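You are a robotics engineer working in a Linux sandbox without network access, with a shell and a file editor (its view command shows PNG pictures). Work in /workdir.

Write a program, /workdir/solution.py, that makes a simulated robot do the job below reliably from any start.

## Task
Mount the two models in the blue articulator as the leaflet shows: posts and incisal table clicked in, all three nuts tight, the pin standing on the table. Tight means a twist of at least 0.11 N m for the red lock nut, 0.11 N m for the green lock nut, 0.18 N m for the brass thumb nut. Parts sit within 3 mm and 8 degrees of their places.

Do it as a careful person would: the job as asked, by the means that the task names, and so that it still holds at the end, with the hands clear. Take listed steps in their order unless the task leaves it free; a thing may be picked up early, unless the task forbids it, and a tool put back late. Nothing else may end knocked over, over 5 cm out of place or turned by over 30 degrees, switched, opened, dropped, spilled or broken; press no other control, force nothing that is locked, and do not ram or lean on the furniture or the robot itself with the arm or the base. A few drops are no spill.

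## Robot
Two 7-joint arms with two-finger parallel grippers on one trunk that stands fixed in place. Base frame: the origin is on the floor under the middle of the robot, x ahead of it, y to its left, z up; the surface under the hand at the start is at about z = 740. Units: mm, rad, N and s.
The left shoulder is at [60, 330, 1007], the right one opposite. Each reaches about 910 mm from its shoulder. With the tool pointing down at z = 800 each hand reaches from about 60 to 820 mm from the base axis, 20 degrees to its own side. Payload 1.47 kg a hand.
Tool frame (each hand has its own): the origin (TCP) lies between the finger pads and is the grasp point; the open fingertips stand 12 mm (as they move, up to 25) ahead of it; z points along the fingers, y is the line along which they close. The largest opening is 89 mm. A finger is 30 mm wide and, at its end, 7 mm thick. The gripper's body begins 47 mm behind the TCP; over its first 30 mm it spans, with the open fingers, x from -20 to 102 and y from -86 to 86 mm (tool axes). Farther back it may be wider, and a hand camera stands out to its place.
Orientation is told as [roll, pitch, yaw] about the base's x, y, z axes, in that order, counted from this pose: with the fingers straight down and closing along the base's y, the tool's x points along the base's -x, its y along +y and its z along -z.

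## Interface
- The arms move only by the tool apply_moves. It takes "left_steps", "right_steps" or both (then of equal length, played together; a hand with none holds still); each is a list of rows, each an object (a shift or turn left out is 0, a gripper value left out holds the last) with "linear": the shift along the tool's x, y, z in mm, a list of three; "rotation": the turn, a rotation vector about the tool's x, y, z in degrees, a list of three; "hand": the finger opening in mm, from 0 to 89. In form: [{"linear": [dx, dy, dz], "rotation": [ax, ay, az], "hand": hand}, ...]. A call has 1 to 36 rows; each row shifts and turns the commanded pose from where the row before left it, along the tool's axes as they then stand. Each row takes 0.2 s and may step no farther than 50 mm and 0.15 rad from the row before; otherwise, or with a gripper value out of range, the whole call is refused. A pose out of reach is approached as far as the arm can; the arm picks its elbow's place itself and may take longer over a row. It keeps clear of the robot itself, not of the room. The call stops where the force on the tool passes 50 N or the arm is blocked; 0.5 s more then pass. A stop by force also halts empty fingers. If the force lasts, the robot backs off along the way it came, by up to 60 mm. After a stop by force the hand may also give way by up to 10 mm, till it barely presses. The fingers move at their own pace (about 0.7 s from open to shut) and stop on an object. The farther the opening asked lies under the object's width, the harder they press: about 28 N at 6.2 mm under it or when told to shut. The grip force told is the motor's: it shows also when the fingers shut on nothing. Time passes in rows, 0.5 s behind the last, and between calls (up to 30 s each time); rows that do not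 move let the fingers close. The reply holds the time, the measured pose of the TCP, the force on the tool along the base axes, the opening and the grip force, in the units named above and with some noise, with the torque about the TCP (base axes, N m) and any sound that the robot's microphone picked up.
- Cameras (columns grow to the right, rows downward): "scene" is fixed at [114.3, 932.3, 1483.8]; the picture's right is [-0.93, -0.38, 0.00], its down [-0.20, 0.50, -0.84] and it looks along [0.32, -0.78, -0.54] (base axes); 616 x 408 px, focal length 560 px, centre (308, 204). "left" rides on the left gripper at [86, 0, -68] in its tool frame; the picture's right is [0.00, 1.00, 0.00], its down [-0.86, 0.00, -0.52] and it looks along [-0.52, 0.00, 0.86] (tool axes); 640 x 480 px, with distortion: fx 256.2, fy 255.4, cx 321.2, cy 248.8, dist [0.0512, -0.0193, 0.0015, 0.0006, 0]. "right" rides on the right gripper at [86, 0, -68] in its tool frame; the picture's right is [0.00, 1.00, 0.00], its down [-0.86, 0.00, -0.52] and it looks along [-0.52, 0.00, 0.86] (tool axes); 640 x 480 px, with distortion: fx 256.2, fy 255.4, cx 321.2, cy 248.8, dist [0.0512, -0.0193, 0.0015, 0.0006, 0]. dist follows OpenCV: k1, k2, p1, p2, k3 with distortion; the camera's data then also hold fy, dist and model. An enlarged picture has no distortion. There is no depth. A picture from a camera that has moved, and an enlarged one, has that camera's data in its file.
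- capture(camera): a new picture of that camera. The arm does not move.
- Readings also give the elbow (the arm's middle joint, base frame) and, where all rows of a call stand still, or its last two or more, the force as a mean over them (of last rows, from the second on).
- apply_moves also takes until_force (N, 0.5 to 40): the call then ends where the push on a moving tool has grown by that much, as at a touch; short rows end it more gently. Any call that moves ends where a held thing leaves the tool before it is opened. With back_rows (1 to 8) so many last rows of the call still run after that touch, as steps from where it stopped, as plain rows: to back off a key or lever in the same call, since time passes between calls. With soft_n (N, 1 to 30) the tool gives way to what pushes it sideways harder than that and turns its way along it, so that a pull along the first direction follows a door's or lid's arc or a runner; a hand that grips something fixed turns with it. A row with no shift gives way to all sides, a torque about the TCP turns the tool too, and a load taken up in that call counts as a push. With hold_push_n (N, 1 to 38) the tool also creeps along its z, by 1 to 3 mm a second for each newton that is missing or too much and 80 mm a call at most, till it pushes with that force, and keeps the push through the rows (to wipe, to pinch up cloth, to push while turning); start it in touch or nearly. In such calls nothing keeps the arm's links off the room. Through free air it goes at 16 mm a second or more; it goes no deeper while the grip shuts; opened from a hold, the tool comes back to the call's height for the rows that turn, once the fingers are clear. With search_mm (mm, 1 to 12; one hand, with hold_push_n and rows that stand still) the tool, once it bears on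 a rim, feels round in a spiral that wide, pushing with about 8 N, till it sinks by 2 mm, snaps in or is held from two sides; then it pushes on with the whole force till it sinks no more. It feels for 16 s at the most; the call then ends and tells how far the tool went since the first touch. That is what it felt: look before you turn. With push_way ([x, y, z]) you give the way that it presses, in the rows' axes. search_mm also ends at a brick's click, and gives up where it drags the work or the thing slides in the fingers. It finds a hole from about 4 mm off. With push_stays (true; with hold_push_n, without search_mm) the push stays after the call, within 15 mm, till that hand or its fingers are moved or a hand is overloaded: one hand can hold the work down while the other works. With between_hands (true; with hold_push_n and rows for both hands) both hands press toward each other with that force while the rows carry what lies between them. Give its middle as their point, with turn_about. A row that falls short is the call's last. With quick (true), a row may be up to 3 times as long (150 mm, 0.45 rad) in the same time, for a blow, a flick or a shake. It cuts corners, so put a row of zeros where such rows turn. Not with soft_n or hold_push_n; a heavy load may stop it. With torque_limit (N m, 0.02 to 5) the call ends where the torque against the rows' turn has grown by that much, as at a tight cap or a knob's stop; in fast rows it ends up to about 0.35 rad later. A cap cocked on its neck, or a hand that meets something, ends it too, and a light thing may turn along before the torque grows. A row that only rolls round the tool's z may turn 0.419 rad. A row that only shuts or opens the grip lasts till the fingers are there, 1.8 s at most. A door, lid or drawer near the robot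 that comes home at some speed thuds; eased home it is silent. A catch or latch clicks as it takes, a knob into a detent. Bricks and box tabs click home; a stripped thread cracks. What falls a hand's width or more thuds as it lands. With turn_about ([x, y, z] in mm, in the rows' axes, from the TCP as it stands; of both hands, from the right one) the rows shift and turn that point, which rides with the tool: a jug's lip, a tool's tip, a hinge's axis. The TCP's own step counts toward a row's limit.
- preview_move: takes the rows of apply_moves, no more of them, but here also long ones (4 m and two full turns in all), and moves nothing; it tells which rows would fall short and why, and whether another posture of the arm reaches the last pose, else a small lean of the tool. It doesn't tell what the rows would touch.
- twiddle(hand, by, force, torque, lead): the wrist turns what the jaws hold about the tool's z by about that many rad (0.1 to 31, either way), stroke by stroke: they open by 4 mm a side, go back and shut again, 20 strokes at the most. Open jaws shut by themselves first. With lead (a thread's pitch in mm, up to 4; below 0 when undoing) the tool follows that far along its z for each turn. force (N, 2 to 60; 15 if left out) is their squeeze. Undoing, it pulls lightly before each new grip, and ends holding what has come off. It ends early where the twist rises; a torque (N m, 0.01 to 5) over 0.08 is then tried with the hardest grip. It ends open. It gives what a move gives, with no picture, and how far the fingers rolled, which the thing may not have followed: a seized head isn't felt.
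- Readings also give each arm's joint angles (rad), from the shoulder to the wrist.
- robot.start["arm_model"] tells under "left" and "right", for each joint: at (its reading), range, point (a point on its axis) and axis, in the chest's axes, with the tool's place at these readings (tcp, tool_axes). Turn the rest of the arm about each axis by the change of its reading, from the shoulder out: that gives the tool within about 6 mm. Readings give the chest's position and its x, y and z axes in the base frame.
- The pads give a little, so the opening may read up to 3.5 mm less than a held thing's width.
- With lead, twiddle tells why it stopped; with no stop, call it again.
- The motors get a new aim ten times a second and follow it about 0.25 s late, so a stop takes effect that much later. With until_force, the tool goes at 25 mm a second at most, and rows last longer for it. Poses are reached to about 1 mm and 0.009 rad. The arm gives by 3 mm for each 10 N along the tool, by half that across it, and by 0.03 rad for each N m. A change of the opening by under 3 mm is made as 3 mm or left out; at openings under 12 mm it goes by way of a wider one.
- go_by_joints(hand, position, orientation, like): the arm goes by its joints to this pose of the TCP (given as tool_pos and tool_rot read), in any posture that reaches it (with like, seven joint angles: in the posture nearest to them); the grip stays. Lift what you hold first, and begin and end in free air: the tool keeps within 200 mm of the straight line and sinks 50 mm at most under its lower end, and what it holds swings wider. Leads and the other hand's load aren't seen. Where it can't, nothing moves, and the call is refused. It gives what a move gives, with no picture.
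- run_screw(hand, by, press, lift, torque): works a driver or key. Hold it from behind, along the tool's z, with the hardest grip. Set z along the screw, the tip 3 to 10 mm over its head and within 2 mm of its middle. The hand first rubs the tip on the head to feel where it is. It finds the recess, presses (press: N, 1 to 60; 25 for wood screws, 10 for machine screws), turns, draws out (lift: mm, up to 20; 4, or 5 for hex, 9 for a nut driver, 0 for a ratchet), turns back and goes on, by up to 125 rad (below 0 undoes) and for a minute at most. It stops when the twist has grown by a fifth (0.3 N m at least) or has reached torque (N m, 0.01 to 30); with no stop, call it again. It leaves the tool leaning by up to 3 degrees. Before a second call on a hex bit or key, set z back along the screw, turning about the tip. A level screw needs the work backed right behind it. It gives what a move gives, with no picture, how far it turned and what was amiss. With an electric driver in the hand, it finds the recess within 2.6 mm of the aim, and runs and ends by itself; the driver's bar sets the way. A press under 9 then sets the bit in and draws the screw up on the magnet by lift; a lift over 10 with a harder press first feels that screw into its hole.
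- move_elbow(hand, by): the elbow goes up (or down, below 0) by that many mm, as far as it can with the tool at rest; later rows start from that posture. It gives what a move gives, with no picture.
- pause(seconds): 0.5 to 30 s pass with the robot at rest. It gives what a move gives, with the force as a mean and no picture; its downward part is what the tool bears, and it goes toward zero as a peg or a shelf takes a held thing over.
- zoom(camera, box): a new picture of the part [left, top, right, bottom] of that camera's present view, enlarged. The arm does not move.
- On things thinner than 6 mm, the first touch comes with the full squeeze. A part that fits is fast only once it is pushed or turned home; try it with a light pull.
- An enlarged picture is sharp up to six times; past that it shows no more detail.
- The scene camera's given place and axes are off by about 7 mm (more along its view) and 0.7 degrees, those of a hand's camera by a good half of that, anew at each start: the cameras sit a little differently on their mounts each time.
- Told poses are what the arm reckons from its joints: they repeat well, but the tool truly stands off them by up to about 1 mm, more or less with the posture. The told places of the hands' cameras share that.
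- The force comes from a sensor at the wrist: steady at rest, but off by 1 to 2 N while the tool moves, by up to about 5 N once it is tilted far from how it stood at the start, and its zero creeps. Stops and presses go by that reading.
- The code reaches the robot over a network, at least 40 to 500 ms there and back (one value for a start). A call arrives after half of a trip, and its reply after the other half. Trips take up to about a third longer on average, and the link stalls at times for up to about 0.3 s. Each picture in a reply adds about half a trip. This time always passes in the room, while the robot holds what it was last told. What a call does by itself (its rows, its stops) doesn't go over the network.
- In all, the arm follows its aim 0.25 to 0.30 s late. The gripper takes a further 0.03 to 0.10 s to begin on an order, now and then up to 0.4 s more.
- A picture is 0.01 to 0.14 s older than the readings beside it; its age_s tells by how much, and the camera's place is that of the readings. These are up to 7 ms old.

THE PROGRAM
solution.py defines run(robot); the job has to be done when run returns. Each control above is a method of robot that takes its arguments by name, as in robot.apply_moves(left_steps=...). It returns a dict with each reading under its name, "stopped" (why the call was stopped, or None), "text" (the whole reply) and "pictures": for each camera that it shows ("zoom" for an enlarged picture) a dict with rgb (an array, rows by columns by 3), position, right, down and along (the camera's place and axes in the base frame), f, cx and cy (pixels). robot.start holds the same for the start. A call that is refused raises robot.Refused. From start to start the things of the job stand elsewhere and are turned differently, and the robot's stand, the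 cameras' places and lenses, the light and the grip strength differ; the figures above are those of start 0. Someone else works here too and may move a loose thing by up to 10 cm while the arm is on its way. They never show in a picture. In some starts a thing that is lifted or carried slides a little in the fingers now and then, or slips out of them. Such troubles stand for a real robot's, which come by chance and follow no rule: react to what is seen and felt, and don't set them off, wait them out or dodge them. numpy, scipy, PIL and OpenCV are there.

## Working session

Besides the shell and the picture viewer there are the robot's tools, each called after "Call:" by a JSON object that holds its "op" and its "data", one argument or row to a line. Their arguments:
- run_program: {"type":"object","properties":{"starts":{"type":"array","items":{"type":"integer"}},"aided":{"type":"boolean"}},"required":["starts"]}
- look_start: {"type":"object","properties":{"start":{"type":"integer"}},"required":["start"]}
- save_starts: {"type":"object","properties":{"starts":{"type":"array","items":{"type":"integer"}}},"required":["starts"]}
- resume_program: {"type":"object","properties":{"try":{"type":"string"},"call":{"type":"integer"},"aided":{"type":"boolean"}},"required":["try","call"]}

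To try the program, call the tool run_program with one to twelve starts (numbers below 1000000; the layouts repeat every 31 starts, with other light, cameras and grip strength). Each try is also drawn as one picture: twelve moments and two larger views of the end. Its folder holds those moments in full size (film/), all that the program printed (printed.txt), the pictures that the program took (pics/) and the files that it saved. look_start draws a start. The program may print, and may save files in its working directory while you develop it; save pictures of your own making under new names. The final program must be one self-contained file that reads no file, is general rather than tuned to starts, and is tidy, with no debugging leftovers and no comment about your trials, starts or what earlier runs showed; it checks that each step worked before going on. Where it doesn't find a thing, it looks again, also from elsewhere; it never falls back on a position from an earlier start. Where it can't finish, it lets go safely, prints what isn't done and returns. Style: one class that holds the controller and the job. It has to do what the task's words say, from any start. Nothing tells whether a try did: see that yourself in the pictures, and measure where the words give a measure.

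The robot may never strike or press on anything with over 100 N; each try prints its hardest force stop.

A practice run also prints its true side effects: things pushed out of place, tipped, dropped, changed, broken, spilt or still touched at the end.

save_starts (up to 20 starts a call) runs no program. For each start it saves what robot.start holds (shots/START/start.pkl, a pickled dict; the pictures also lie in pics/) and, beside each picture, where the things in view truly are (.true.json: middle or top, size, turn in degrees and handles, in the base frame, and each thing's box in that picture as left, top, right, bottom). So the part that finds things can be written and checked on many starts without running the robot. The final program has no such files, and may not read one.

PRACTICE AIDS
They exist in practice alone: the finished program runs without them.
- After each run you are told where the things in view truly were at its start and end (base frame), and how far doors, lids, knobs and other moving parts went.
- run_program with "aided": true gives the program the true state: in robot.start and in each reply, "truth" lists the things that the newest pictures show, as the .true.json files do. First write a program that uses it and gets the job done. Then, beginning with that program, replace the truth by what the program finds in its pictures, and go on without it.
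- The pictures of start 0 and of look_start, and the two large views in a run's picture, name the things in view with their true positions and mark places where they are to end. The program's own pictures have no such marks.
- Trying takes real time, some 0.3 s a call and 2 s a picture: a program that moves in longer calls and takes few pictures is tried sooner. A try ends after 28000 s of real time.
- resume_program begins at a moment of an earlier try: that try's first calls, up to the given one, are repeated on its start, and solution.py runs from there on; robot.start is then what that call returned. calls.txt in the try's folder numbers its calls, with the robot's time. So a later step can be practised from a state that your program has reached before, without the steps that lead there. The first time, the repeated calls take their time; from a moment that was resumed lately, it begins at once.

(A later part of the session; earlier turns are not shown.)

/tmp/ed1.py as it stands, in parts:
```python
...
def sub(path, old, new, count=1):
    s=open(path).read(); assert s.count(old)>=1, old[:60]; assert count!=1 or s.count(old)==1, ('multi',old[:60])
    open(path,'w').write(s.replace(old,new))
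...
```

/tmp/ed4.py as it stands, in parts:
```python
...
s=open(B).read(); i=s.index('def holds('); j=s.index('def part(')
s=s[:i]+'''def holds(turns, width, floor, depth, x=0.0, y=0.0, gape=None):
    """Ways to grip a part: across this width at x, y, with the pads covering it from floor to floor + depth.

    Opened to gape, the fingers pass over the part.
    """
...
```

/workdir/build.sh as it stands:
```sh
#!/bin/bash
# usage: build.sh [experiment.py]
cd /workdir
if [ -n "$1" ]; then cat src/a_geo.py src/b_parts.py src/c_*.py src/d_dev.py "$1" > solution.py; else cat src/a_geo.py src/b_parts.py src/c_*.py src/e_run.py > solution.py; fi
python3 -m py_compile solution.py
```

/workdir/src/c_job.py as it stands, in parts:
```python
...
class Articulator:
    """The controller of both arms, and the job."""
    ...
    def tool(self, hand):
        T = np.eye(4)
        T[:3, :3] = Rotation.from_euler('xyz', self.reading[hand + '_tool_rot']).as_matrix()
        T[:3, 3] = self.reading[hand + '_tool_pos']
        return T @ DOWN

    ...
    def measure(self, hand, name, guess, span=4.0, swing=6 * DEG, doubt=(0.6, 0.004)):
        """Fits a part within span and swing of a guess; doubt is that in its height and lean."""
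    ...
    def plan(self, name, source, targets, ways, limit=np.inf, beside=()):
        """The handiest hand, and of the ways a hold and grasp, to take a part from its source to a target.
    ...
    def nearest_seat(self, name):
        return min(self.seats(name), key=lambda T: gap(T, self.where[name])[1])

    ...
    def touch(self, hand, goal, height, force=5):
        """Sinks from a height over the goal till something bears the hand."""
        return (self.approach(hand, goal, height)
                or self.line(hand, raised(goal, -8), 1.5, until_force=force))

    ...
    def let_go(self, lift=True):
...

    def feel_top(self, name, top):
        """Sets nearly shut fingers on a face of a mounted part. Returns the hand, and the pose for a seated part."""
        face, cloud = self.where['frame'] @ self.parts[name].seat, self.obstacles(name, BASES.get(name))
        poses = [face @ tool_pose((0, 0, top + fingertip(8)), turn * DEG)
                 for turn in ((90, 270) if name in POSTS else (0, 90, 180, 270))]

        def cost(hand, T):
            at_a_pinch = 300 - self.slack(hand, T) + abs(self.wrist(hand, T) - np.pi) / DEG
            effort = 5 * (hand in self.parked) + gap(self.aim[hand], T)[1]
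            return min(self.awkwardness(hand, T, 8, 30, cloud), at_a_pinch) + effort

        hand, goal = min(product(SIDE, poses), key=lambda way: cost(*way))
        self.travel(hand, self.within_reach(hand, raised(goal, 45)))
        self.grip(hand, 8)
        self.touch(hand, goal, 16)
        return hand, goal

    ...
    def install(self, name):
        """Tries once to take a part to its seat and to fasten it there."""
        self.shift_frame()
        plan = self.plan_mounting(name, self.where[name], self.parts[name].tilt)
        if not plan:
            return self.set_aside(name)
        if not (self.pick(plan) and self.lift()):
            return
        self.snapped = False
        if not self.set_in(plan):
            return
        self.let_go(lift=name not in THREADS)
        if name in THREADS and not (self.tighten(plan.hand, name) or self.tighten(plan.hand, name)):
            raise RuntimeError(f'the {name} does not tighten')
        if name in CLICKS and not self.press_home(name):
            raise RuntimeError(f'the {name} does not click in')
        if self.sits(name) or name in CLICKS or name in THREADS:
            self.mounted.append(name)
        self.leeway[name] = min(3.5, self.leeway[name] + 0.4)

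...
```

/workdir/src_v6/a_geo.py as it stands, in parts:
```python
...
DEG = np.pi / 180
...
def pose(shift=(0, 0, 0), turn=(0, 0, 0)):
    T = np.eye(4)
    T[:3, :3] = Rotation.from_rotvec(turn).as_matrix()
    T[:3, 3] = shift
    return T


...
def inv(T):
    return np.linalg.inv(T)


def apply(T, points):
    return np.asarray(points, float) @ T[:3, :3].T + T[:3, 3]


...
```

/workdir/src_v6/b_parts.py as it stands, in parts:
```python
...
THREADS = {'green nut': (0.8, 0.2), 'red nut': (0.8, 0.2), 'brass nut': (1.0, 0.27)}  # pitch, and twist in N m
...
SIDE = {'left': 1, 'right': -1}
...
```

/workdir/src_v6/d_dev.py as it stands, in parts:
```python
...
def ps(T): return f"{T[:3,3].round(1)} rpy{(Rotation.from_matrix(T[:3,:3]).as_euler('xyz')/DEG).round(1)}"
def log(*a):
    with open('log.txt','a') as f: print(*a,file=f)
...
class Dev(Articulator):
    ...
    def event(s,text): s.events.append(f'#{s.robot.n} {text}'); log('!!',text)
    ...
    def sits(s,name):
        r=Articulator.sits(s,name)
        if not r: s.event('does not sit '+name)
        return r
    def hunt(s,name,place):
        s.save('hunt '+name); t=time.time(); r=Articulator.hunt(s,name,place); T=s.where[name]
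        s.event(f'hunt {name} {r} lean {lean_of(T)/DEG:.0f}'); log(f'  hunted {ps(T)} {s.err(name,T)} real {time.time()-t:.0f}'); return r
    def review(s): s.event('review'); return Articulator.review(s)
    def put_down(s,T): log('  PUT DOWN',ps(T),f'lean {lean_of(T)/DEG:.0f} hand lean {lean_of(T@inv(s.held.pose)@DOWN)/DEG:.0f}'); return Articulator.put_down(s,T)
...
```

```bash
cd /workdir; cat /tmp/ed1.py 2>/dev/null | head -30; python - <<'E'
exec(open('/tmp/ed1.py').read())
p='/workdir/src/c_job.py'
sub(p,'''    def feel_top(self, name, top):''','''    def centre_pin(self, hand):
        """Eases the held pin off the table and stands it in the middle; the upper arm follows along its axles."""
        shift = (self.where['frame'] @ self.parts['pin'].seat - self.tool(hand) @ self.held.pose)[:3, 3]
        if np.hypot(*shift[:2]) > 1:
            self.touch(hand, pose(shift) @ self.tool(hand), 4, 3)

    def feel_top(self, name, top):''')
sub(p,'''        self.let_go(lift=name not in THREADS)
''','''        if name == 'pin':
            self.centre_pin(plan.hand)
        self.let_go(lift=name not in THREADS)
''')
p='/workdir/src/d_dev.py'
sub(p,'''    def review(s):''','''    def centre_pin(s,hand):
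        seat=s.where['frame']@s.parts['pin'].seat; log('CENTRE before',ps(inv(seat)@s.tool(hand)@s.held.pose),'arm',ps(inv(s.nearest_seat('upper arm'))@s.where['upper arm']))
        s.robot.loud=True; Articulator.centre_pin(s,hand); s.robot.loud=False; log('CENTRE after',ps(inv(seat)@s.tool(hand)@s.held.pose))
    def review(s):''')
sub(p,'''        if not r: s.event('does not sit '+name)
''','''        if not r: s.event('does not sit '+name)
        if name=='pin':
            hand=next(h for h in SIDE if h not in s.parked); T,sc,_=s.measure(hand,'upper arm',s.where['upper arm'],4,3*DEG,(0.6,0.01)); F=inv(s.where['frame'])
            log('FINAL pin middle',apply(F@s.where['pin'],(0,0,43)).round(1),'tip',(F@s.where['pin'])[:3,3].round(1),'bush',apply(F@T,(0,-62,8)).round(1),f'{sc:.2f}')
''')
E
./build.sh dev/full.py; grep -n "" runs/041_start25/log.txt | tail -30 | cut -c1-200
```

```text
import re
def sub(path, old, new, count=1):
    s=open(path).read(); assert s.count(old)>=1, old[:60]; assert count!=1 or s.count(old)==1, ('multi',old[:60])
    open(path,'w').write(s.replace(old,new))
def method(path, name, new):
    s=open(path).read(); m=re.search(r'\n    def %s\(.*?(?=\n\n    def |\n\n    # ---|\Z)'%name, s, re.S); assert m, name
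    open(path,'w').write(s[:m.start()]+('\n'+new.strip('\n') if new else '')+('\n' if m.end()==len(s) else '')+(s[m.end():] if new else s[m.end()+1:]))
77:  #159 measure frame 0.79 [480.6 -94.2 739.9] rpy[ 0.1  0.  92.5] d=[-0.1 -0.3 -0.1] err[0.1 0.1 0.4] 1
78:  #160 measure lower model 0.50 [481.6 -94.1 760.4] rpy[-1.2  0.5 92.4] d=[ 0.  -1.  -0.1] err[ 0.3  0.  -0. ] 0
79:==== bite record: call 160 t=329.2
80:PICK bite record right lean 0 hand lean 0 turn 270 cost 10
81:  #162 measure bite record 0.65 [ 450.4 -277.4  740.1] rpy[ -0.1  -0.  -93.9] d=[1.2 2.7 0.1] err[-0.4 -0.1  0.1] 0
82:  #169 held bite record 0.61 change [ 0.2 -0.1 -0.1] rpy[-0.   0.4 -0.3] w=64.0 err[ 0.4  0.3 -0.6] 0
83:  #170 measure frame 0.73 [480.7 -94.1 740.2] rpy[ 0.1  0.1 92.5] d=[ 0.1 -0.1  0.2] err[0.2 0.2 0.7] 1
84:  approach 1.0,0.2 0.4,-0.1 0.3,-0.0
85:   #174 t=361.2 r  until_force=5 [469.0, -94.2, 801.6] F [-0.2, -0.9, 0.2] w 64.0 | stopped in row 10 (right hand): TOUCH; 
86:  touch [ 0.3  0.5 -0.2] 0.3
87:  offset [ 0.4 -0.2 -0.3] rpy[ 0.2  0.3 -0. ] F[-0.2 -0.9  0.2] bias -0.2
88:   #175 t=364.1 r  hold_push_n=7.8 soft_n=1 [469.5, -94.0, 801.6] F [-0.3, 0.0, 7.1] w 64.0 | 
89:  offset [ 0.6 -0.7 -0.3] rpy[0.2 0.2 0. ] F[-0.3  0.   7.1] bias -0.2
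90:  #180 measure frame 0.70 [480.7 -94.3 740. ] rpy[ 0.   0.2 92.5] d=[-0.3  0.   0. ] err[ 0.2 -0.   0.5] 1
91:  #181 measure bite record 0.63 [480.9 -93.7 780. ] rpy[-0.4  0.3 92.4] d=[ 0.6 -0.2 -0.3] err[-0.4 -0.5  0. ] -1
92:==== upper model: call 181 t=371.9
93:!! aside upper model
94:PICK upper model left lean 40 hand lean 40 turn 0 cost 51
95:  #184 measure upper model 0.73 [861.3 155.8 739.9] rpy[  -0.    -0.1 -160.9] d=[-0.4 -2.1 -0.1] err[-0.  -0.3 -0.1] -1
96:!! pick failed upper model
97:==== upper model: call 190 t=396.8
98:!! aside upper model
99:PICK upper model left lean 40 hand lean 40 turn 0 cost 80
100:  #192 measure upper model 0.07 [859.5 151.9 740. ] rpy[   0.    -0.  -160.7] d=[ 2.9  3.1 -0. ] err[-57.8 -21.2  -0. ] 0
101:  #193 measure upper model 0.06 [852.6 172.  740. ] rpy[   0.     0.  -154.1] d=[  2.9 -18.2  -0. ] err[-64.8  -1.1  -0. ] 7
102:!! survey ['upper model']
103:  #196 measure upper model 0.64 [918.3 169.8 740.8] rpy[   0.3    0.3 -161.7] d=[ 5.8 -0.9  0.8] err[ 0.9 -3.2  0.8] -1
104:!! pick failed upper model
105:==== upper model: call 196 t=402.5
106:!! aside upper model
```

Call:
{"op": "run_program", "data": {
  "starts": [25,9013,119,121,122,123,124,125,126,127,138,139],
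  "aided": true
}}

```text
start 25: the program ran to its end; ended at 1591 s after 574 calls; force stops 0; side effects: none; picture: runs/044_start25/film.png
truly, at the start (base frame, mm): articulator frame middle [487.0, -94.0, 750.0], turned 93.0 degrees; incisal pin middle [713.0, -31.0, 789.0], turned -71.0 degrees; black mounting plate middle [590.0, 130.0, 746.0], turned 167.0 degrees; white mounting plate middle [501.0, 57.0, 755.0], turned 173.0 degrees; yellow lower model middle [616.0, -138.0, 752.0], turned 63.0 degrees; purple bite record middle [447.0, -277.0, 744.0], turned -94.0 degrees; green upper model middle [861.0, 157.0, 754.0], turned -160.0 degrees; upper arm middle [573.0, -277.0, 748.0], turned -114.0 degrees; red post middle [700.0, 14.0, 793.0], turned -71.0 degrees; red lock nut middle [699.0, -151.0, 747.0], turned -5.0 degrees; green post middle [683.0, 63.0, 793.0], turned -71.0 degrees; green lock nut middle [472.0, -425.0, 747.0], turned 95.0 degrees; incisal table middle [615.0, 2.0, 747.0], turned -139.0 degrees; brass thumb nut middle [347.0, -185.0, 747.0], turned 48.0 degrees; small steel ring middle [499.0, 245.0, 767.0], turned -90.0 degrees; large steel ring middle [499.0, 325.0, 767.0], turned -90.0 degrees
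truly, at the end (base frame, mm): articulator frame middle [487.0, -95.0, 750.0], turned 92.0 degrees; incisal pin middle [542.0, -94.0, 810.0], turned -118.0 degrees; black mounting plate middle [480.0, -95.0, 758.0], turned -88.0 degrees; white mounting plate middle [480.0, -96.0, 824.0], turned -92.0 degrees; yellow lower model middle [481.0, -96.0, 772.0], turned 91.0 degrees; purple bite record middle [484.0, -96.0, 784.0], turned 89.0 degrees; green upper model middle [481.0, -96.0, 800.0], turned 86.0 degrees; upper arm middle [488.0, -96.0, 825.0], turned 92.0 degrees; red post middle [428.0, -142.0, 791.0], turned 92.0 degrees; red lock nut middle [421.0, -143.0, 833.0], turned 148.0 degrees; green post middle [426.0, -50.0, 791.0], turned 92.0 degrees; green lock nut middle [419.0, -51.0, 833.0], turned -82.0 degrees; incisal table middle [542.0, -93.0, 760.0], turned -88.0 degrees; brass thumb nut middle [480.0, -96.0, 832.0], turned 125.0 degrees; three-tooth segment middle [520.0, -518.0, 765.0], turned -90.0 degrees; bridge die middle [519.0, -552.0, 763.0], turned -90.0 degrees
All parts are mounted.
t=1590.6 real=2007 calls=574; #86 pick failed black plate; #89 survey ['black plate']; #92 pick failed black plate; #200 aside upper model

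start 9013: the program ran to its end; ended at 1393 s after 582 calls; force stops 0; side effects: none; picture: runs/044_start9013/film.png
truly, at the start (base frame, mm): articulator frame middle [629.0, -172.0, 750.0], turned -97.0 degrees; incisal pin middle [761.0, -18.0, 789.0], turned -89.0 degrees; black mounting plate middle [425.0, -118.0, 746.0], turned 128.0 degrees; white mounting plate middle [734.0, 172.0, 755.0], turned 13.0 degrees; yellow lower model middle [603.0, 139.0, 752.0], turned 60.0 degrees; purple bite record middle [495.0, -428.0, 744.0], turned -10.0 degrees; green upper model middle [602.0, 41.0, 754.0], turned 179.0 degrees; upper arm middle [720.0, -356.0, 748.0], turned 175.0 degrees; red post middle [763.0, 29.0, 793.0], turned -89.0 degrees; red lock nut middle [500.0, -80.0, 747.0], turned 163.0 degrees; green post middle [762.0, 81.0, 793.0], turned -89.0 degrees; green lock nut middle [756.0, -168.0, 747.0], turned -72.0 degrees; incisal table middle [458.0, -231.0, 747.0], turned -164.0 degrees; brass thumb nut middle [587.0, -299.0, 747.0], turned 61.0 degrees; premolar die middle [569.0, -484.0, 763.0], turned -90.0 degrees; small steel ring middle [549.0, 245.0, 767.0], turned -90.0 degrees
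truly, at the end (base frame, mm): articulator frame middle [630.0, -171.0, 750.0], turned -98.0 degrees; incisal pin middle [575.0, -163.0, 810.0], turned -68.0 degrees; black mounting plate middle [636.0, -172.0, 758.0], turned -98.0 degrees; white mounting plate middle [636.0, -171.0, 824.0], turned -102.0 degrees; yellow lower model middle [635.0, -172.0, 772.0], turned -99.0 degrees; purple bite record middle [632.0, -171.0, 784.0], turned -102.0 degrees; green upper model middle [635.0, -171.0, 800.0], turned -103.0 degrees; upper arm middle [628.0, -170.0, 825.0], turned -97.0 degrees; red post middle [695.0, -134.0, 791.0], turned -98.0 degrees; red lock nut middle [702.0, -135.0, 833.0], turned 96.0 degrees; green post middle [682.0, -225.0, 791.0], turned -98.0 degrees; green lock nut middle [690.0, -226.0, 833.0], turned -111.0 degrees; incisal table middle [575.0, -164.0, 760.0], turned 82.0 degrees; brass thumb nut middle [636.0, -171.0, 832.0], turned 73.0 degrees; three-tooth segment middle [570.0, -518.0, 765.0], turned -90.0 degrees; bridge die middle [569.0, -552.0, 763.0], turned -90.0 degrees
All parts are mounted.
t=1393.2 real=1802 calls=582; #137 aside lower model; #233 aside white plate; #389 aside green nut; #551 pick failed pin

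start 119: the program ran to its end; ended at 1661 s after 589 calls; force stops 0; side effects: none; picture: runs/044_start119/film.png
truly, at the start (base frame, mm): articulator frame middle [621.0, -3.0, 750.0], turned -84.0 degrees; incisal pin middle [661.0, 129.0, 789.0], turned -111.0 degrees; black mounting plate middle [765.0, 43.0, 746.0], turned -17.0 degrees; white mounting plate middle [550.0, 149.0, 755.0], turned -174.0 degrees; yellow lower model middle [458.0, 194.0, 752.0], turned 126.0 degrees; purple bite record middle [432.0, -178.0, 744.0], turned -167.0 degrees; green upper model middle [426.0, -58.0, 754.0], turned -12.0 degrees; upper arm middle [621.0, -228.0, 748.0], turned 94.0 degrees; red post middle [681.0, 171.0, 793.0], turned -111.0 degrees; red lock nut middle [699.0, -133.0, 747.0], turned -79.0 degrees; green post middle [699.0, 220.0, 793.0], turned -111.0 degrees; green lock nut middle [688.0, -347.0, 747.0], turned 135.0 degrees; incisal table middle [557.0, -131.0, 747.0], turned -176.0 degrees; brass thumb nut middle [376.0, -308.0, 747.0], turned 46.0 degrees; premolar die middle [569.0, -384.0, 763.0], turned -90.0 degrees; three-tooth segment middle [570.0, -418.0, 765.0], turned -90.0 degrees
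truly, at the end (base frame, mm): articulator frame middle [615.0, -2.0, 750.0], turned -85.0 degrees; incisal pin middle [560.0, -7.0, 810.0], turned -56.0 degrees; black mounting plate middle [621.0, -2.0, 758.0], turned 94.0 degrees; white mounting plate middle [621.0, -2.0, 824.0], turned -90.0 degrees; yellow lower model middle [620.0, -2.0, 772.0], turned -88.0 degrees; purple bite record middle [617.0, -3.0, 784.0], turned -89.0 degrees; green upper model middle [620.0, -2.0, 800.0], turned -90.0 degrees; upper arm middle [613.0, -3.0, 825.0], turned -86.0 degrees; red post middle [670.0, 48.0, 791.0], turned -86.0 degrees; red lock nut middle [678.0, 49.0, 833.0], turned 105.0 degrees; green post middle [678.0, -43.0, 791.0], turned -86.0 degrees; green lock nut middle [685.0, -43.0, 833.0], turned 170.0 degrees; incisal table middle [559.0, -6.0, 760.0], turned -176.0 degrees; brass thumb nut middle [621.0, -2.0, 832.0], turned -51.0 degrees; left incisor segment middle [570.0, -486.0, 765.0], turned -90.0 degrees; large steel ring middle [549.0, 425.0, 767.0], turned -90.0 degrees
All parts are mounted.
t=1660.7 real=2075 calls=589; #69 shift [-10.   0.] []; #417 aside red nut; #448 pick failed red nut; #451 survey ['red nut']; #454 pick failed red nut

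start 121: the program ran to its end; ended at 1479 s after 554 calls; force stops 0; side effects: none; picture: runs/044_start121/film.png
truly, at the start (base frame, mm): articulator frame middle [533.0, -123.0, 750.0], turned -78.0 degrees; incisal pin middle [684.0, -52.0, 789.0], turned -81.0 degrees; black mounting plate middle [364.0, -167.0, 746.0], turned 155.0 degrees; white mounting plate middle [540.0, 10.0, 755.0], turned 7.0 degrees; yellow lower model middle [445.0, 8.0, 752.0], turned -61.0 degrees; purple bite record middle [604.0, -282.0, 744.0], turned 151.0 degrees; green upper model middle [436.0, -283.0, 754.0], turned 113.0 degrees; upper arm middle [652.0, -415.0, 748.0], turned -117.0 degrees; red post middle [680.0, -6.0, 793.0], turned -81.0 degrees; red lock nut middle [492.0, -395.0, 747.0], turned -89.0 degrees; green post middle [671.0, 46.0, 793.0], turned -81.0 degrees; green lock nut middle [696.0, -306.0, 747.0], turned 176.0 degrees; incisal table middle [666.0, -197.0, 747.0], turned -144.0 degrees; brass thumb nut middle [444.0, -442.0, 747.0], turned 174.0 degrees; premolar die middle [519.0, -534.0, 763.0], turned -90.0 degrees; three-tooth segment middle [520.0, -568.0, 765.0], turned -90.0 degrees
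truly, at the end (base frame, mm): articulator frame middle [534.0, -123.0, 750.0], turned -77.0 degrees; incisal pin middle [480.0, -136.0, 810.0], turned 179.0 degrees; black mounting plate middle [540.0, -122.0, 758.0], turned 102.0 degrees; white mounting plate middle [540.0, -123.0, 824.0], turned -82.0 degrees; yellow lower model middle [539.0, -123.0, 772.0], turned -79.0 degrees; purple bite record middle [536.0, -123.0, 784.0], turned -81.0 degrees; green upper model middle [539.0, -123.0, 800.0], turned -83.0 degrees; upper arm middle [532.0, -125.0, 825.0], turned -78.0 degrees; red post middle [582.0, -66.0, 791.0], turned -77.0 degrees; red lock nut middle [589.0, -64.0, 833.0], turned 168.0 degrees; green post middle [602.0, -156.0, 791.0], turned -77.0 degrees; green lock nut middle [609.0, -154.0, 833.0], turned 130.0 degrees; incisal table middle [480.0, -136.0, 760.0], turned -168.0 degrees; brass thumb nut middle [540.0, -123.0, 832.0], turned -153.0 degrees; premolar die middle [519.0, -534.0, 763.0], turned -90.0 degrees; three-tooth segment middle [520.0, -568.0, 765.0], turned -90.0 degrees
All parts are mounted.
t=1478.4 real=1835 calls=554; #362 pick failed green nut; #366 survey ['green nut']; #370 pick failed green nut

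start 122: the program ran to its end; ended at 1749 s after 648 calls; force stops 1, the hardest at 50 N; side effects: none; picture: runs/044_start122/film.png
truly, at the start (base frame, mm): articulator frame middle [621.0, -63.0, 750.0], turned -19.0 degrees; incisal pin middle [767.0, 67.0, 789.0], turned -79.0 degrees; black mounting plate middle [479.0, 70.0, 746.0], turned 125.0 degrees; white mounting plate middle [434.0, 188.0, 755.0], turned -18.0 degrees; yellow lower model middle [605.0, 101.0, 752.0], turned -152.0 degrees; purple bite record middle [458.0, -350.0, 744.0], turned -32.0 degrees; green upper model middle [450.0, -35.0, 754.0], turned -85.0 degrees; upper arm middle [703.0, -296.0, 748.0], turned 137.0 degrees; red post middle [760.0, 114.0, 793.0], turned -79.0 degrees; red lock nut middle [550.0, -189.0, 747.0], turned 179.0 degrees; green post middle [750.0, 165.0, 793.0], turned -79.0 degrees; green lock nut middle [767.0, -172.0, 747.0], turned 54.0 degrees; incisal table middle [450.0, -209.0, 747.0], turned -86.0 degrees; brass thumb nut middle [354.0, -289.0, 747.0], turned 22.0 degrees; small steel ring middle [549.0, 295.0, 767.0], turned -90.0 degrees; yellow silicone ring middle [634.0, 295.0, 767.0], turned -90.0 degrees
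truly, at the end (base frame, mm): articulator frame middle [607.0, -72.0, 750.0], turned -19.0 degrees; incisal pin middle [590.0, -124.0, 810.0], turned -78.0 degrees; black mounting plate middle [610.0, -66.0, 758.0], turned 161.0 degrees; white mounting plate middle [610.0, -65.0, 824.0], turned -23.0 degrees; yellow lower model middle [609.0, -67.0, 772.0], turned -20.0 degrees; purple bite record middle [608.0, -69.0, 784.0], turned -22.0 degrees; green upper model middle [609.0, -66.0, 800.0], turned -23.0 degrees; upper arm middle [607.0, -73.0, 825.0], turned -19.0 degrees; red post middle [583.0, -1.0, 791.0], turned -19.0 degrees; red lock nut middle [585.0, 6.0, 833.0], turned -80.0 degrees; green post middle [670.0, -30.0, 791.0], turned -19.0 degrees; green lock nut middle [672.0, -23.0, 833.0], turned 8.0 degrees; incisal table middle [590.0, -124.0, 760.0], turned -108.0 degrees; brass thumb nut middle [610.0, -65.0, 832.0], turned 115.0 degrees; left incisor segment middle [570.0, -536.0, 765.0], turned -90.0 degrees; bridge die middle [569.0, -502.0, 763.0], turned -90.0 degrees
All parts are mounted.
t=1749.2 real=2109 calls=648; #71 shift [-15. -10.] []; #189 pick failed bite record; #193 survey ['bite record']; #197 pick failed bite record; #226 hunt bite record True lean 0; #226 set_in failed bite record; #299 aside green post; #310 pick failed green post; #310 aside green post; #449 aside green nut

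start 123: the program ran to its end; ended at 1216 s after 584 calls; force stops 0; side effects: none; picture: runs/044_start123/film.png
truly, at the start (base frame, mm): articulator frame middle [604.0, -88.0, 750.0], turned -109.0 degrees; incisal pin middle [701.0, 41.0, 789.0], turned -83.0 degrees; black mounting plate middle [486.0, 130.0, 746.0], turned 75.0 degrees; white mounting plate middle [574.0, 183.0, 755.0], turned -109.0 degrees; yellow lower model middle [419.0, 15.0, 752.0], turned -102.0 degrees; purple bite record middle [459.0, -263.0, 744.0], turned 32.0 degrees; green upper model middle [400.0, -103.0, 754.0], turned 126.0 degrees; upper arm middle [622.0, -332.0, 748.0], turned -91.0 degrees; red post middle [698.0, 88.0, 793.0], turned -83.0 degrees; red lock nut middle [329.0, -11.0, 747.0], turned 23.0 degrees; green post middle [692.0, 140.0, 793.0], turned -83.0 degrees; green lock nut middle [675.0, -227.0, 747.0], turned -177.0 degrees; incisal table middle [735.0, -93.0, 747.0], turned 46.0 degrees; brass thumb nut middle [565.0, 60.0, 747.0], turned 150.0 degrees; small steel ring middle [499.0, 295.0, 767.0], turned -90.0 degrees; yellow silicone ring middle [584.0, 295.0, 767.0], turned -90.0 degrees
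truly, at the end (base frame, mm): articulator frame middle [604.0, -88.0, 750.0], turned -109.0 degrees; incisal pin middle [701.0, 42.0, 789.0], turned -83.0 degrees; black mounting plate middle [611.0, -90.0, 758.0], turned 71.0 degrees; white mounting plate middle [611.0, -91.0, 824.0], turned -109.0 degrees; yellow lower model middle [610.0, -90.0, 772.0], turned -107.0 degrees; purple bite record middle [607.0, -89.0, 784.0], turned -109.0 degrees; green upper model middle [610.0, -90.0, 800.0], turned -109.0 degrees; upper arm middle [603.0, -88.0, 825.0], turned -109.0 degrees; red post middle [676.0, -64.0, 791.0], turned -109.0 degrees; red lock nut middle [252.0, 25.0, 747.0], turned 26.0 degrees; green post middle [645.0, -151.0, 791.0], turned -109.0 degrees; green lock nut middle [652.0, -153.0, 833.0], turned 164.0 degrees; incisal table middle [552.0, -70.0, 760.0], turned 71.0 degrees; brass thumb nut middle [565.0, 60.0, 747.0], turned 150.0 degrees; left incisor segment middle [520.0, -536.0, 765.0], turned -90.0 degrees; bridge die middle [519.0, -502.0, 763.0], turned -90.0 degrees
Stopped: cannot find the red nut. Not done: red nut, brass nut, pin
t=1216.4 real=1262 calls=584; #410 pick failed red nut; #413 survey ['red nut']; #451 hunt red nut False lean 0; #474 hunt red nut False lean 0; #485 hunt red nut False lean 0; #508 hunt red nut False lean 0; #519 hunt red nut False lean 0; #530 hunt red nut False lean 0; #544 hunt red nut False lean 0; #556 hunt red nut False lean 0; #556 survey ['red nut']

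start 124: the program ran to its end; ended at 1369 s after 558 calls; force stops 0; side effects: none; picture: runs/044_start124/film.png
truly, at the start (base frame, mm): articulator frame middle [556.0, -57.0, 750.0], turned -84.0 degrees; incisal pin middle [695.0, 70.0, 789.0], turned -105.0 degrees; black mounting plate middle [565.0, 76.0, 746.0], turned -110.0 degrees; white mounting plate middle [596.0, 182.0, 755.0], turned -55.0 degrees; yellow lower model middle [397.0, 199.0, 752.0], turned 79.0 degrees; purple bite record middle [401.0, -307.0, 744.0], turned 52.0 degrees; green upper model middle [722.0, -86.0, 754.0], turned -23.0 degrees; upper arm middle [618.0, -245.0, 748.0], turned 172.0 degrees; red post middle [710.0, 115.0, 793.0], turned -105.0 degrees; red lock nut middle [421.0, -68.0, 747.0], turned 64.0 degrees; green post middle [723.0, 165.0, 793.0], turned -105.0 degrees; green lock nut middle [467.0, 70.0, 747.0], turned 162.0 degrees; incisal table middle [506.0, -157.0, 747.0], turned -2.0 degrees; brass thumb nut middle [361.0, -57.0, 747.0], turned 157.0 degrees; premolar die middle [519.0, -384.0, 763.0], turned -90.0 degrees; three-tooth segment middle [520.0, -418.0, 765.0], turned -90.0 degrees
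truly, at the end (base frame, mm): articulator frame middle [556.0, -57.0, 750.0], turned -84.0 degrees; incisal pin middle [501.0, -62.0, 810.0], turned -55.0 degrees; black mounting plate middle [563.0, -57.0, 758.0], turned -85.0 degrees; white mounting plate middle [563.0, -57.0, 824.0], turned -89.0 degrees; yellow lower model middle [562.0, -57.0, 772.0], turned -86.0 degrees; purple bite record middle [559.0, -58.0, 784.0], turned -87.0 degrees; green upper model middle [562.0, -57.0, 800.0], turned -89.0 degrees; upper arm middle [554.0, -57.0, 825.0], turned -85.0 degrees; red post middle [611.0, -6.0, 791.0], turned -84.0 degrees; red lock nut middle [618.0, -5.0, 833.0], turned 15.0 degrees; green post middle [620.0, -97.0, 791.0], turned -84.0 degrees; green lock nut middle [628.0, -96.0, 833.0], turned 108.0 degrees; incisal table middle [501.0, -63.0, 760.0], turned 6.0 degrees; brass thumb nut middle [563.0, -57.0, 832.0], turned 64.0 degrees; left incisor segment middle [520.0, -486.0, 765.0], turned -90.0 degrees; bridge die middle [519.0, -452.0, 763.0], turned -90.0 degrees
All parts are mounted.
t=1368.8 real=1725 calls=558; #144 pick failed lower model; #150 survey ['lower model']; #153 pick failed lower model

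start 125: the program ran to its end; ended at 1397 s after 578 calls; force stops 0; side effects: none; picture: runs/044_start125/film.png
truly, at the start (base frame, mm): articulator frame middle [698.0, -184.0, 750.0], turned -94.0 degrees; incisal pin middle [809.0, 18.0, 789.0], turned -62.0 degrees; black mounting plate middle [509.0, -201.0, 746.0], turned 110.0 degrees; white mounting plate middle [594.0, -74.0, 755.0], turned 8.0 degrees; yellow lower model middle [473.0, 47.0, 752.0], turned -131.0 degrees; purple bite record middle [656.0, -465.0, 744.0], turned 171.0 degrees; green upper model middle [668.0, 62.0, 754.0], turned 28.0 degrees; upper arm middle [754.0, -354.0, 748.0], turned -91.0 degrees; red post middle [789.0, 60.0, 793.0], turned -62.0 degrees; red lock nut middle [595.0, -294.0, 747.0], turned 19.0 degrees; green post middle [765.0, 106.0, 793.0], turned -62.0 degrees; green lock nut middle [489.0, -350.0, 747.0], turned 19.0 degrees; incisal table middle [521.0, -479.0, 747.0], turned -144.0 degrees; brass thumb nut middle [488.0, -127.0, 747.0], turned -92.0 degrees; small steel ring middle [599.0, 195.0, 767.0], turned -90.0 degrees; premolar die middle [619.0, -534.0, 763.0], turned -90.0 degrees
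truly, at the end (base frame, mm): articulator frame middle [658.0, -202.0, 750.0], turned -96.0 degrees; incisal pin middle [602.0, -197.0, 810.0], turned -36.0 degrees; black mounting plate middle [664.0, -204.0, 758.0], turned -96.0 degrees; white mounting plate middle [664.0, -204.0, 824.0], turned 79.0 degrees; yellow lower model middle [663.0, -204.0, 772.0], turned -97.0 degrees; purple bite record middle [660.0, -204.0, 784.0], turned -99.0 degrees; green upper model middle [663.0, -204.0, 800.0], turned -100.0 degrees; upper arm middle [655.0, -203.0, 825.0], turned -96.0 degrees; red post middle [721.0, -163.0, 791.0], turned -95.0 degrees; red lock nut middle [728.0, -163.0, 833.0], turned 43.0 degrees; green post middle [712.0, -254.0, 791.0], turned -96.0 degrees; green lock nut middle [719.0, -255.0, 833.0], turned 139.0 degrees; incisal table middle [602.0, -197.0, 760.0], turned 84.0 degrees; brass thumb nut middle [664.0, -204.0, 832.0], turned -136.0 degrees; premolar die middle [619.0, -534.0, 763.0], turned -90.0 degrees; three-tooth segment middle [620.0, -568.0, 765.0], turned -90.0 degrees
All parts are mounted.
t=1396.5 real=1803 calls=578; #74 shift [-40. -20.] []; #93 pick failed black plate; #97 survey ['black plate']; #101 pick failed black plate; #210 aside upper model

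start 126: the program ran to its end; ended at 1546 s after 594 calls; force stops 0; side effects: none; picture: runs/044_start126/film.png
truly, at the start (base frame, mm): articulator frame middle [666.0, 51.0, 750.0], turned -92.0 degrees; incisal pin middle [774.0, 187.0, 789.0], turned -62.0 degrees; black mounting plate middle [479.0, 59.0, 746.0], turned -13.0 degrees; white mounting plate middle [607.0, 155.0, 755.0], turned 88.0 degrees; yellow lower model middle [552.0, 254.0, 752.0], turned -61.0 degrees; purple bite record middle [418.0, -98.0, 744.0], turned -87.0 degrees; green upper model middle [805.0, -41.0, 754.0], turned -56.0 degrees; upper arm middle [720.0, -205.0, 748.0], turned 91.0 degrees; red post middle [755.0, 229.0, 793.0], turned -62.0 degrees; red lock nut middle [550.0, 83.0, 747.0], turned 86.0 degrees; green post middle [731.0, 276.0, 793.0], turned -62.0 degrees; green lock nut middle [832.0, -172.0, 747.0], turned 140.0 degrees; incisal table middle [558.0, -124.0, 747.0], turned -20.0 degrees; brass thumb nut middle [657.0, -97.0, 747.0], turned 117.0 degrees; small steel ring middle [599.0, 395.0, 767.0], turned -90.0 degrees; large steel ring middle [599.0, 475.0, 767.0], turned -90.0 degrees
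truly, at the end (base frame, mm): articulator frame middle [608.0, 22.0, 750.0], turned -92.0 degrees; incisal pin middle [552.0, 23.0, 810.0], turned -32.0 degrees; black mounting plate middle [614.0, 22.0, 758.0], turned -92.0 degrees; white mounting plate middle [614.0, 21.0, 824.0], turned 83.0 degrees; yellow lower model middle [613.0, 21.0, 772.0], turned -93.0 degrees; purple bite record middle [610.0, 21.0, 784.0], turned -94.0 degrees; green upper model middle [613.0, 21.0, 800.0], turned -96.0 degrees; upper arm middle [605.0, 21.0, 825.0], turned -92.0 degrees; red post middle [669.0, 66.0, 791.0], turned -92.0 degrees; red lock nut middle [676.0, 66.0, 833.0], turned -64.0 degrees; green post middle [666.0, -25.0, 791.0], turned -92.0 degrees; green lock nut middle [673.0, -26.0, 833.0], turned 143.0 degrees; incisal table middle [552.0, 24.0, 760.0], turned -2.0 degrees; brass thumb nut middle [614.0, 21.0, 832.0], turned -75.0 degrees; large steel ring middle [599.0, 475.0, 767.0], turned -90.0 degrees; small steel ring middle [599.0, 395.0, 767.0], turned -90.0 degrees
All parts are mounted.
t=1546.0 real=1889 calls=594; #79 shift [-60. -30.] []; #207 aside upper model; #396 aside green nut

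start 127: the program ran to its end; ended at 1398 s after 584 calls; force stops 0; side effects: none; picture: runs/044_start127/film.png
truly, at the start (base frame, mm): articulator frame middle [716.0, -276.0, 750.0], turned -91.0 degrees; incisal pin middle [750.0, -85.0, 789.0], turned -87.0 degrees; black mounting plate middle [407.0, -75.0, 746.0], turned -46.0 degrees; white mounting plate middle [627.0, 122.0, 755.0], turned 72.0 degrees; yellow lower model middle [636.0, 29.0, 752.0], turned -94.0 degrees; purple bite record middle [494.0, -80.0, 744.0], turned -86.0 degrees; green upper model middle [606.0, -113.0, 754.0], turned -100.0 degrees; upper arm middle [775.0, -438.0, 748.0], turned -135.0 degrees; red post middle [750.0, -39.0, 793.0], turned -87.0 degrees; red lock nut middle [457.0, -278.0, 747.0], turned 30.0 degrees; green post middle [747.0, 13.0, 793.0], turned -87.0 degrees; green lock nut middle [536.0, -310.0, 747.0], turned 133.0 degrees; incisal table middle [437.0, -345.0, 747.0], turned -41.0 degrees; brass thumb nut middle [602.0, -221.0, 747.0], turned 154.0 degrees; small steel ring middle [599.0, 195.0, 767.0], turned -90.0 degrees; large steel ring middle [599.0, 275.0, 767.0], turned -90.0 degrees
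truly, at the end (base frame, mm): articulator frame middle [675.0, -274.0, 750.0], turned -93.0 degrees; incisal pin middle [620.0, -272.0, 810.0], turned -123.0 degrees; black mounting plate middle [682.0, -275.0, 758.0], turned -94.0 degrees; white mounting plate middle [682.0, -276.0, 824.0], turned 82.0 degrees; yellow lower model middle [680.0, -275.0, 772.0], turned -94.0 degrees; purple bite record middle [677.0, -275.0, 784.0], turned -95.0 degrees; green upper model middle [681.0, -276.0, 800.0], turned -98.0 degrees; upper arm middle [674.0, -275.0, 825.0], turned -93.0 degrees; red post middle [737.0, -231.0, 791.0], turned -93.0 degrees; red lock nut middle [744.0, -232.0, 833.0], turned -33.0 degrees; green post middle [732.0, -323.0, 791.0], turned -93.0 degrees; green lock nut middle [740.0, -324.0, 833.0], turned 69.0 degrees; incisal table middle [620.0, -272.0, 760.0], turned -93.0 degrees; brass thumb nut middle [682.0, -276.0, 832.0], turned 113.0 degrees; premolar die middle [619.0, -534.0, 763.0], turned -90.0 degrees; three-tooth segment middle [620.0, -568.0, 765.0], turned -90.0 degrees
All parts are mounted.
t=1398.4 real=1745 calls=584; #71 shift [-45.   0.] []; #122 pick failed incisal table; #125 survey ['incisal table']; #129 pick failed incisal table; #239 aside white plate; #558 pick failed pin

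start 138: the program ran to its end; ended at 1469 s after 592 calls; force stops 0; side effects: none; picture: runs/044_start138/film.png
truly, at the start (base frame, mm): articulator frame middle [662.0, -14.0, 750.0], turned -94.0 degrees; incisal pin middle [697.0, 188.0, 789.0], turned -99.0 degrees; black mounting plate middle [559.0, 142.0, 746.0], turned 49.0 degrees; white mounting plate middle [495.0, -131.0, 755.0], turned -9.0 degrees; yellow lower model middle [439.0, 78.0, 752.0], turned -86.0 degrees; purple bite record middle [466.0, -241.0, 744.0], turned 81.0 degrees; green upper model middle [660.0, 107.0, 754.0], turned -98.0 degrees; upper arm middle [636.0, -259.0, 748.0], turned 129.0 degrees; red post middle [707.0, 233.0, 793.0], turned -99.0 degrees; red lock nut middle [525.0, -14.0, 747.0], turned -7.0 degrees; green post middle [714.0, 285.0, 793.0], turned -99.0 degrees; green lock nut middle [801.0, -234.0, 747.0], turned -142.0 degrees; incisal table middle [823.0, -115.0, 747.0], turned -106.0 degrees; brass thumb nut middle [635.0, -129.0, 747.0], turned -111.0 degrees; small steel ring middle [599.0, 345.0, 767.0], turned -90.0 degrees; premolar die middle [619.0, -384.0, 763.0], turned -90.0 degrees
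truly, at the end (base frame, mm): articulator frame middle [614.0, -34.0, 750.0], turned -75.0 degrees; incisal pin middle [560.0, -49.0, 810.0], turned -45.0 degrees; black mounting plate middle [620.0, -32.0, 758.0], turned -76.0 degrees; white mounting plate middle [620.0, -33.0, 824.0], turned -80.0 degrees; yellow lower model middle [619.0, -33.0, 772.0], turned -76.0 degrees; purple bite record middle [616.0, -34.0, 784.0], turned -78.0 degrees; green upper model middle [619.0, -33.0, 800.0], turned -79.0 degrees; upper arm middle [612.0, -35.0, 825.0], turned -75.0 degrees; red post middle [659.0, 26.0, 791.0], turned -75.0 degrees; red lock nut middle [666.0, 28.0, 833.0], turned -124.0 degrees; green post middle [683.0, -63.0, 791.0], turned -75.0 degrees; green lock nut middle [690.0, -61.0, 833.0], turned 175.0 degrees; incisal table middle [560.0, -48.0, 760.0], turned -165.0 degrees; brass thumb nut middle [620.0, -33.0, 832.0], turned -19.0 degrees; left incisor segment middle [620.0, -486.0, 765.0], turned -90.0 degrees; large steel ring middle [599.0, 425.0, 767.0], turned -90.0 degrees
All parts are mounted.
t=1469.2 real=1844 calls=592; #76 shift [-50. -20.] []; #112 aside incisal table; #221 aside upper model; #398 aside green nut

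start 139: the program ran to its end; ended at 1386 s after 581 calls; force stops 0; side effects: none; picture: runs/044_start139/film.png
truly, at the start (base frame, mm): articulator frame middle [661.0, -23.0, 750.0], turned -104.0 degrees; incisal pin middle [676.0, 119.0, 789.0], turned -84.0 degrees; black mounting plate middle [375.0, 17.0, 746.0], turned 124.0 degrees; white mounting plate middle [721.0, 282.0, 755.0], turned 0.0 degrees; yellow lower model middle [400.0, 179.0, 752.0], turned -48.0 degrees; purple bite record middle [511.0, -32.0, 744.0], turned 146.0 degrees; green upper model middle [585.0, 247.0, 754.0], turned -163.0 degrees; upper arm middle [655.0, -190.0, 748.0], turned -81.0 degrees; red post middle [674.0, 166.0, 793.0], turned -84.0 degrees; red lock nut middle [475.0, 45.0, 747.0], turned -44.0 degrees; green post middle [669.0, 218.0, 793.0], turned -84.0 degrees; green lock nut middle [433.0, -177.0, 747.0], turned -83.0 degrees; incisal table middle [500.0, -287.0, 747.0], turned 155.0 degrees; brass thumb nut middle [534.0, -114.0, 747.0], turned -124.0 degrees; small steel ring middle [499.0, 345.0, 767.0], turned -90.0 degrees; premolar die middle [519.0, -384.0, 763.0], turned -90.0 degrees
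truly, at the end (base frame, mm): articulator frame middle [613.0, 4.0, 750.0], turned -95.0 degrees; incisal pin middle [559.0, 8.0, 810.0], turned -5.0 degrees; black mounting plate middle [620.0, 3.0, 758.0], turned 85.0 degrees; white mounting plate middle [620.0, 3.0, 824.0], turned -99.0 degrees; yellow lower model middle [619.0, 3.0, 772.0], turned -97.0 degrees; purple bite record middle [616.0, 4.0, 784.0], turned -99.0 degrees; green upper model middle [619.0, 3.0, 800.0], turned -99.0 degrees; upper arm middle [612.0, 3.0, 825.0], turned -95.0 degrees; red post middle [676.0, 45.0, 791.0], turned -94.0 degrees; red lock nut middle [683.0, 45.0, 833.0], turned -32.0 degrees; green post middle [669.0, -46.0, 791.0], turned -95.0 degrees; green lock nut middle [676.0, -47.0, 833.0], turned -148.0 degrees; incisal table middle [558.0, 8.0, 760.0], turned 175.0 degrees; brass thumb nut middle [620.0, 3.0, 832.0], turned 132.0 degrees; left incisor segment middle [520.0, -486.0, 765.0], turned -90.0 degrees; bridge die middle [519.0, -452.0, 763.0], turned -90.0 degrees
All parts are mounted.
t=1385.6 real=1867 calls=581; #75 shift [-50.  30.] []; #121 held incisal table 0.93 7mm 2deg
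```

```bash
cd /workdir; for d in runs/044*; do echo -n "$d "; grep -h "CENTRE\|FINAL" $d/log.txt | sed 's/rpy\[[^]]*\]//g' | tr '\n' ' ' | tr -s ' '; echo; done; echo; grep -h -A8 "CENTRE before" runs/044_start9013/log.txt | cut -c1-170; echo; awk '/==== red nut/,0' runs/044_start123/log.txt | cut -c1-170 | head -40
```

```text
runs/044_start119 CENTRE before [ 2.5 -1.6 0.4] arm [ 1.1 -0. 0.2] CENTRE after [0.6 0.2 0.2] FINAL pin middle [ 0.8 -61.1 70.7] tip [ 0.6 -61.4 27.7] bush [ 0.4 -61.7 85.1] 0.69 
runs/044_start121 CENTRE before [-0.9 0.6 0.7] arm [ 0.9 -0.2 -0. ] CENTRE after [0.4 0.6 0.6] FINAL pin middle [ 0.2 -61.2 70.9] tip [ 0. -61.3 27.9] bush [ 0.2 -62. 84.7] 0.68 
runs/044_start122 CENTRE before [-0.6 -1. 0.9] arm [-0.4 -0.4 0.7] CENTRE after [ 0.4 -0.1 0.7] FINAL pin middle [ -0.3 -61.4 70.8] tip [ -0.3 -61.7 27.8] bush [ -0.3 -61.8 85.6] 0.68 
runs/044_start123 
runs/044_start124 CENTRE before [2.5 0.2 0.5] arm [ 1.5 -0. 0.4] CENTRE after [-0.5 -0.3 0.6] FINAL pin middle [ -0.7 -61.4 71. ] tip [ -0.7 -61.7 28. ] bush [ -0.6 -62.1 85. ] 0.70 
runs/044_start125 CENTRE before [1. 0.3 0.3] arm [ 1.3 -0.3 0.3] CENTRE after [-0.1 -0.3 0.3] FINAL pin middle [ 0.4 -62.5 70.4] tip [ 0.4 -62.5 27.4] bush [ 0.1 -62.2 84.4] 0.69 
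runs/044_start126 CENTRE before [ 0.5 -1. 0.5] arm [ 1.3 -0.2 0. ] CENTRE after [-0.6 0.1 0.5] FINAL pin middle [ 0.2 -62.2 70.2] tip [ -0.3 -62.5 27.2] bush [ 0.3 -62.7 84.5] 0.65 
runs/044_start127 CENTRE before [0.2 1. 0.6] arm [ 1.2 -0.3 0. ] CENTRE after [0.2 1. 0.6] FINAL pin middle [ 0.1 -61.5 70.6] tip [ 0. -61.4 27.6] bush [ 0.4 -62. 84.5] 0.62 
runs/044_start138 CENTRE before [-0.2 -0.5 0.4] arm [ 0.6 -0.1 -0.4] CENTRE after [-0.2 -0.5 0.4] FINAL pin middle [ 0.6 -61.8 70.5] tip [ -0.1 -62.2 27.5] bush [ 0. -62.2 84.4] 0.69 
runs/044_start139 CENTRE before [ 0.4 -1.9 0.2] arm [ 0.5 -0.1 0.4] CENTRE after [0.2 0.3 0.1] FINAL pin middle [ 0.7 -60.8 70.4] tip [ 0.7 -61.2 27.4] bush [ 0.8 -61.4 84.9] 0.64 
runs/044_start25 CENTRE before [-2.8 -1.4 0.4] arm [-1.7 0.1 0.2] CENTRE after [-0.5 -0.4 0.5] FINAL pin middle [ -0.5 -62.1 70.5] tip [ -0.6 -61.6 27.5] bush [ -0.5 -62. 85.4] 0.72 
runs/044_start9013 CENTRE before [-3.2 0.2 0.6] arm [-0.9 -0.1 0.3] CENTRE after [-0.1 -0.1 0.7] FINAL pin middle [ -0.4 -61.7 70.6] tip [ 0.1 -62.4 27.6] bush [ -0.5 -62.3 84.8] 0.61 

CENTRE before [-3.2  0.2  0.6] rpy[-0.3  0.1 30.3] arm [-0.9 -0.1  0.3] rpy[ 0.   0.4 -0.9]
   #570 t=1377.5 r  [569.1, -168.0, 868.9] F [0.0, 1.8, 1.0] w 14.0 | 
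   #571 t=1378.7 r  until_force=7 [569.2, -168.3, 871.2] F [-0.4, 1.2, 0.8] w 14.0 | 
   #572 t=1380.0 r  until_force=7 [569.4, -168.2, 869.7] F [-0.8, 1.0, 0.9] w 14.0 | 
  approach -0.5,0.0 -0.4,-0.3 -0.2,-0.2
   #573 t=1382.0 r  until_force=3 [569.7, -167.9, 863.8] F [-0.5, 1.4, 1.4] w 14.0 | stopped in row 7 (right hand): TOUCH; 
  touch [0.1 0.1 0.7] 0.1
CENTRE after [-0.1 -0.1  0.7] rpy[-0.3  0.2 30.3]
  #578 measure frame 0.72 [ 636.1 -172.3  739.9] rpy[  0.2   0.1 -98.2] d=[ 0.2  0.  -0.1] err[-0.3 -0.4  0.3] -0

==== red nut: call 402 t=808.0
PICK red nut right lean 0 hand lean 0 turn 165 cost 7
  #404 measure red nut 0.79 [329.6 -10.7 740.2] rpy[ 0. -0. -0.] d=[-1.3  0.9  0.2] err[0.6 0.3 0.2]
!! pick failed red nut
==== red nut: call 410 t=822.6
PICK red nut right lean 0 hand lean 0 turn 195 cost 8
  #412 measure red nut 0.05 [325.1 -11.  740. ] rpy[-0. -0. -0.] d=[-4.5 -0.4 -0. ] err[ 73.1 -36.   -0. ]
  #413 measure red nut 0.06 [313.4   1.3 740. ] rpy[-0. -0. -0.] d=[-16.1  12.    0. ] err[ 61.4 -23.7   0. ]
!! survey ['red nut']
==== hunt red nut: call 439 t=877.9
!! hunt red nut False lean 0
  hunted [329.6 -10.7 740. ] rpy[ 0.  0. -0.]  err[ 77.6 -35.7   0. ] real 17
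==== hunt red nut: call 451 t=903.3
   #472 t=951.1 r move_elbow by=150 [224.4, 7.8, 898.3] F [-0.4, -0.4, 0.5] w 88.8 | right hand out of reach, approached as far as the arm can: row 1 [ 0.7 -0.4  0.5  2.7
  #471 any way 5 shots 0.15 [269.7   8.7 770.6] rpy[ 101.    -3.5 -133.2] from [274.  26. 765.]
!! hunt red nut False lean 0
  hunted [329.6 -10.7 740. ] rpy[ 0.  0. -0.]  err[ 77.6 -35.7   0. ] real 51
==== hunt red nut: call 474 t=955.1
!! hunt red nut False lean 0
  hunted [329.6 -10.7 740. ] rpy[ 0.  0. -0.]  err[ 77.6 -35.7   0. ] real 20
==== hunt red nut: call 485 t=988.1
  #506 any way 5 shots 0.15 [267.   47.3 751.2] rpy[ 90.2   2.6 -33.2] from [271.  42. 756.]
!! hunt red nut False lean 0
  hunted [329.6 -10.7 740. ] rpy[ 0.  0. -0.]  err[ 77.6 -35.7   0. ] real 49
==== hunt red nut: call 508 t=1041.0
!! hunt red nut False lean 0
  hunted [329.6 -10.7 740. ] rpy[ 0.  0. -0.]  err[ 77.6 -35.7   0. ] real 21
==== hunt red nut: call 519 t=1074.9
!! hunt red nut False lean 0
  hunted [329.6 -10.7 740. ] rpy[ 0.  0. -0.]  err[ 77.6 -35.7   0. ] real 17
==== hunt red nut: call 530 t=1099.2
!! hunt red nut False lean 0
  hunted [329.6 -10.7 740. ] rpy[ 0.  0. -0.]  err[ 77.6 -35.7   0. ] real 19
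==== hunt red nut: call 544 t=1128.1
!! hunt red nut False lean 0
  hunted [329.6 -10.7 740. ] rpy[ 0.  0. -0.]  err[ 77.6 -35.7   0. ] real 19
!! survey ['red nut']
```

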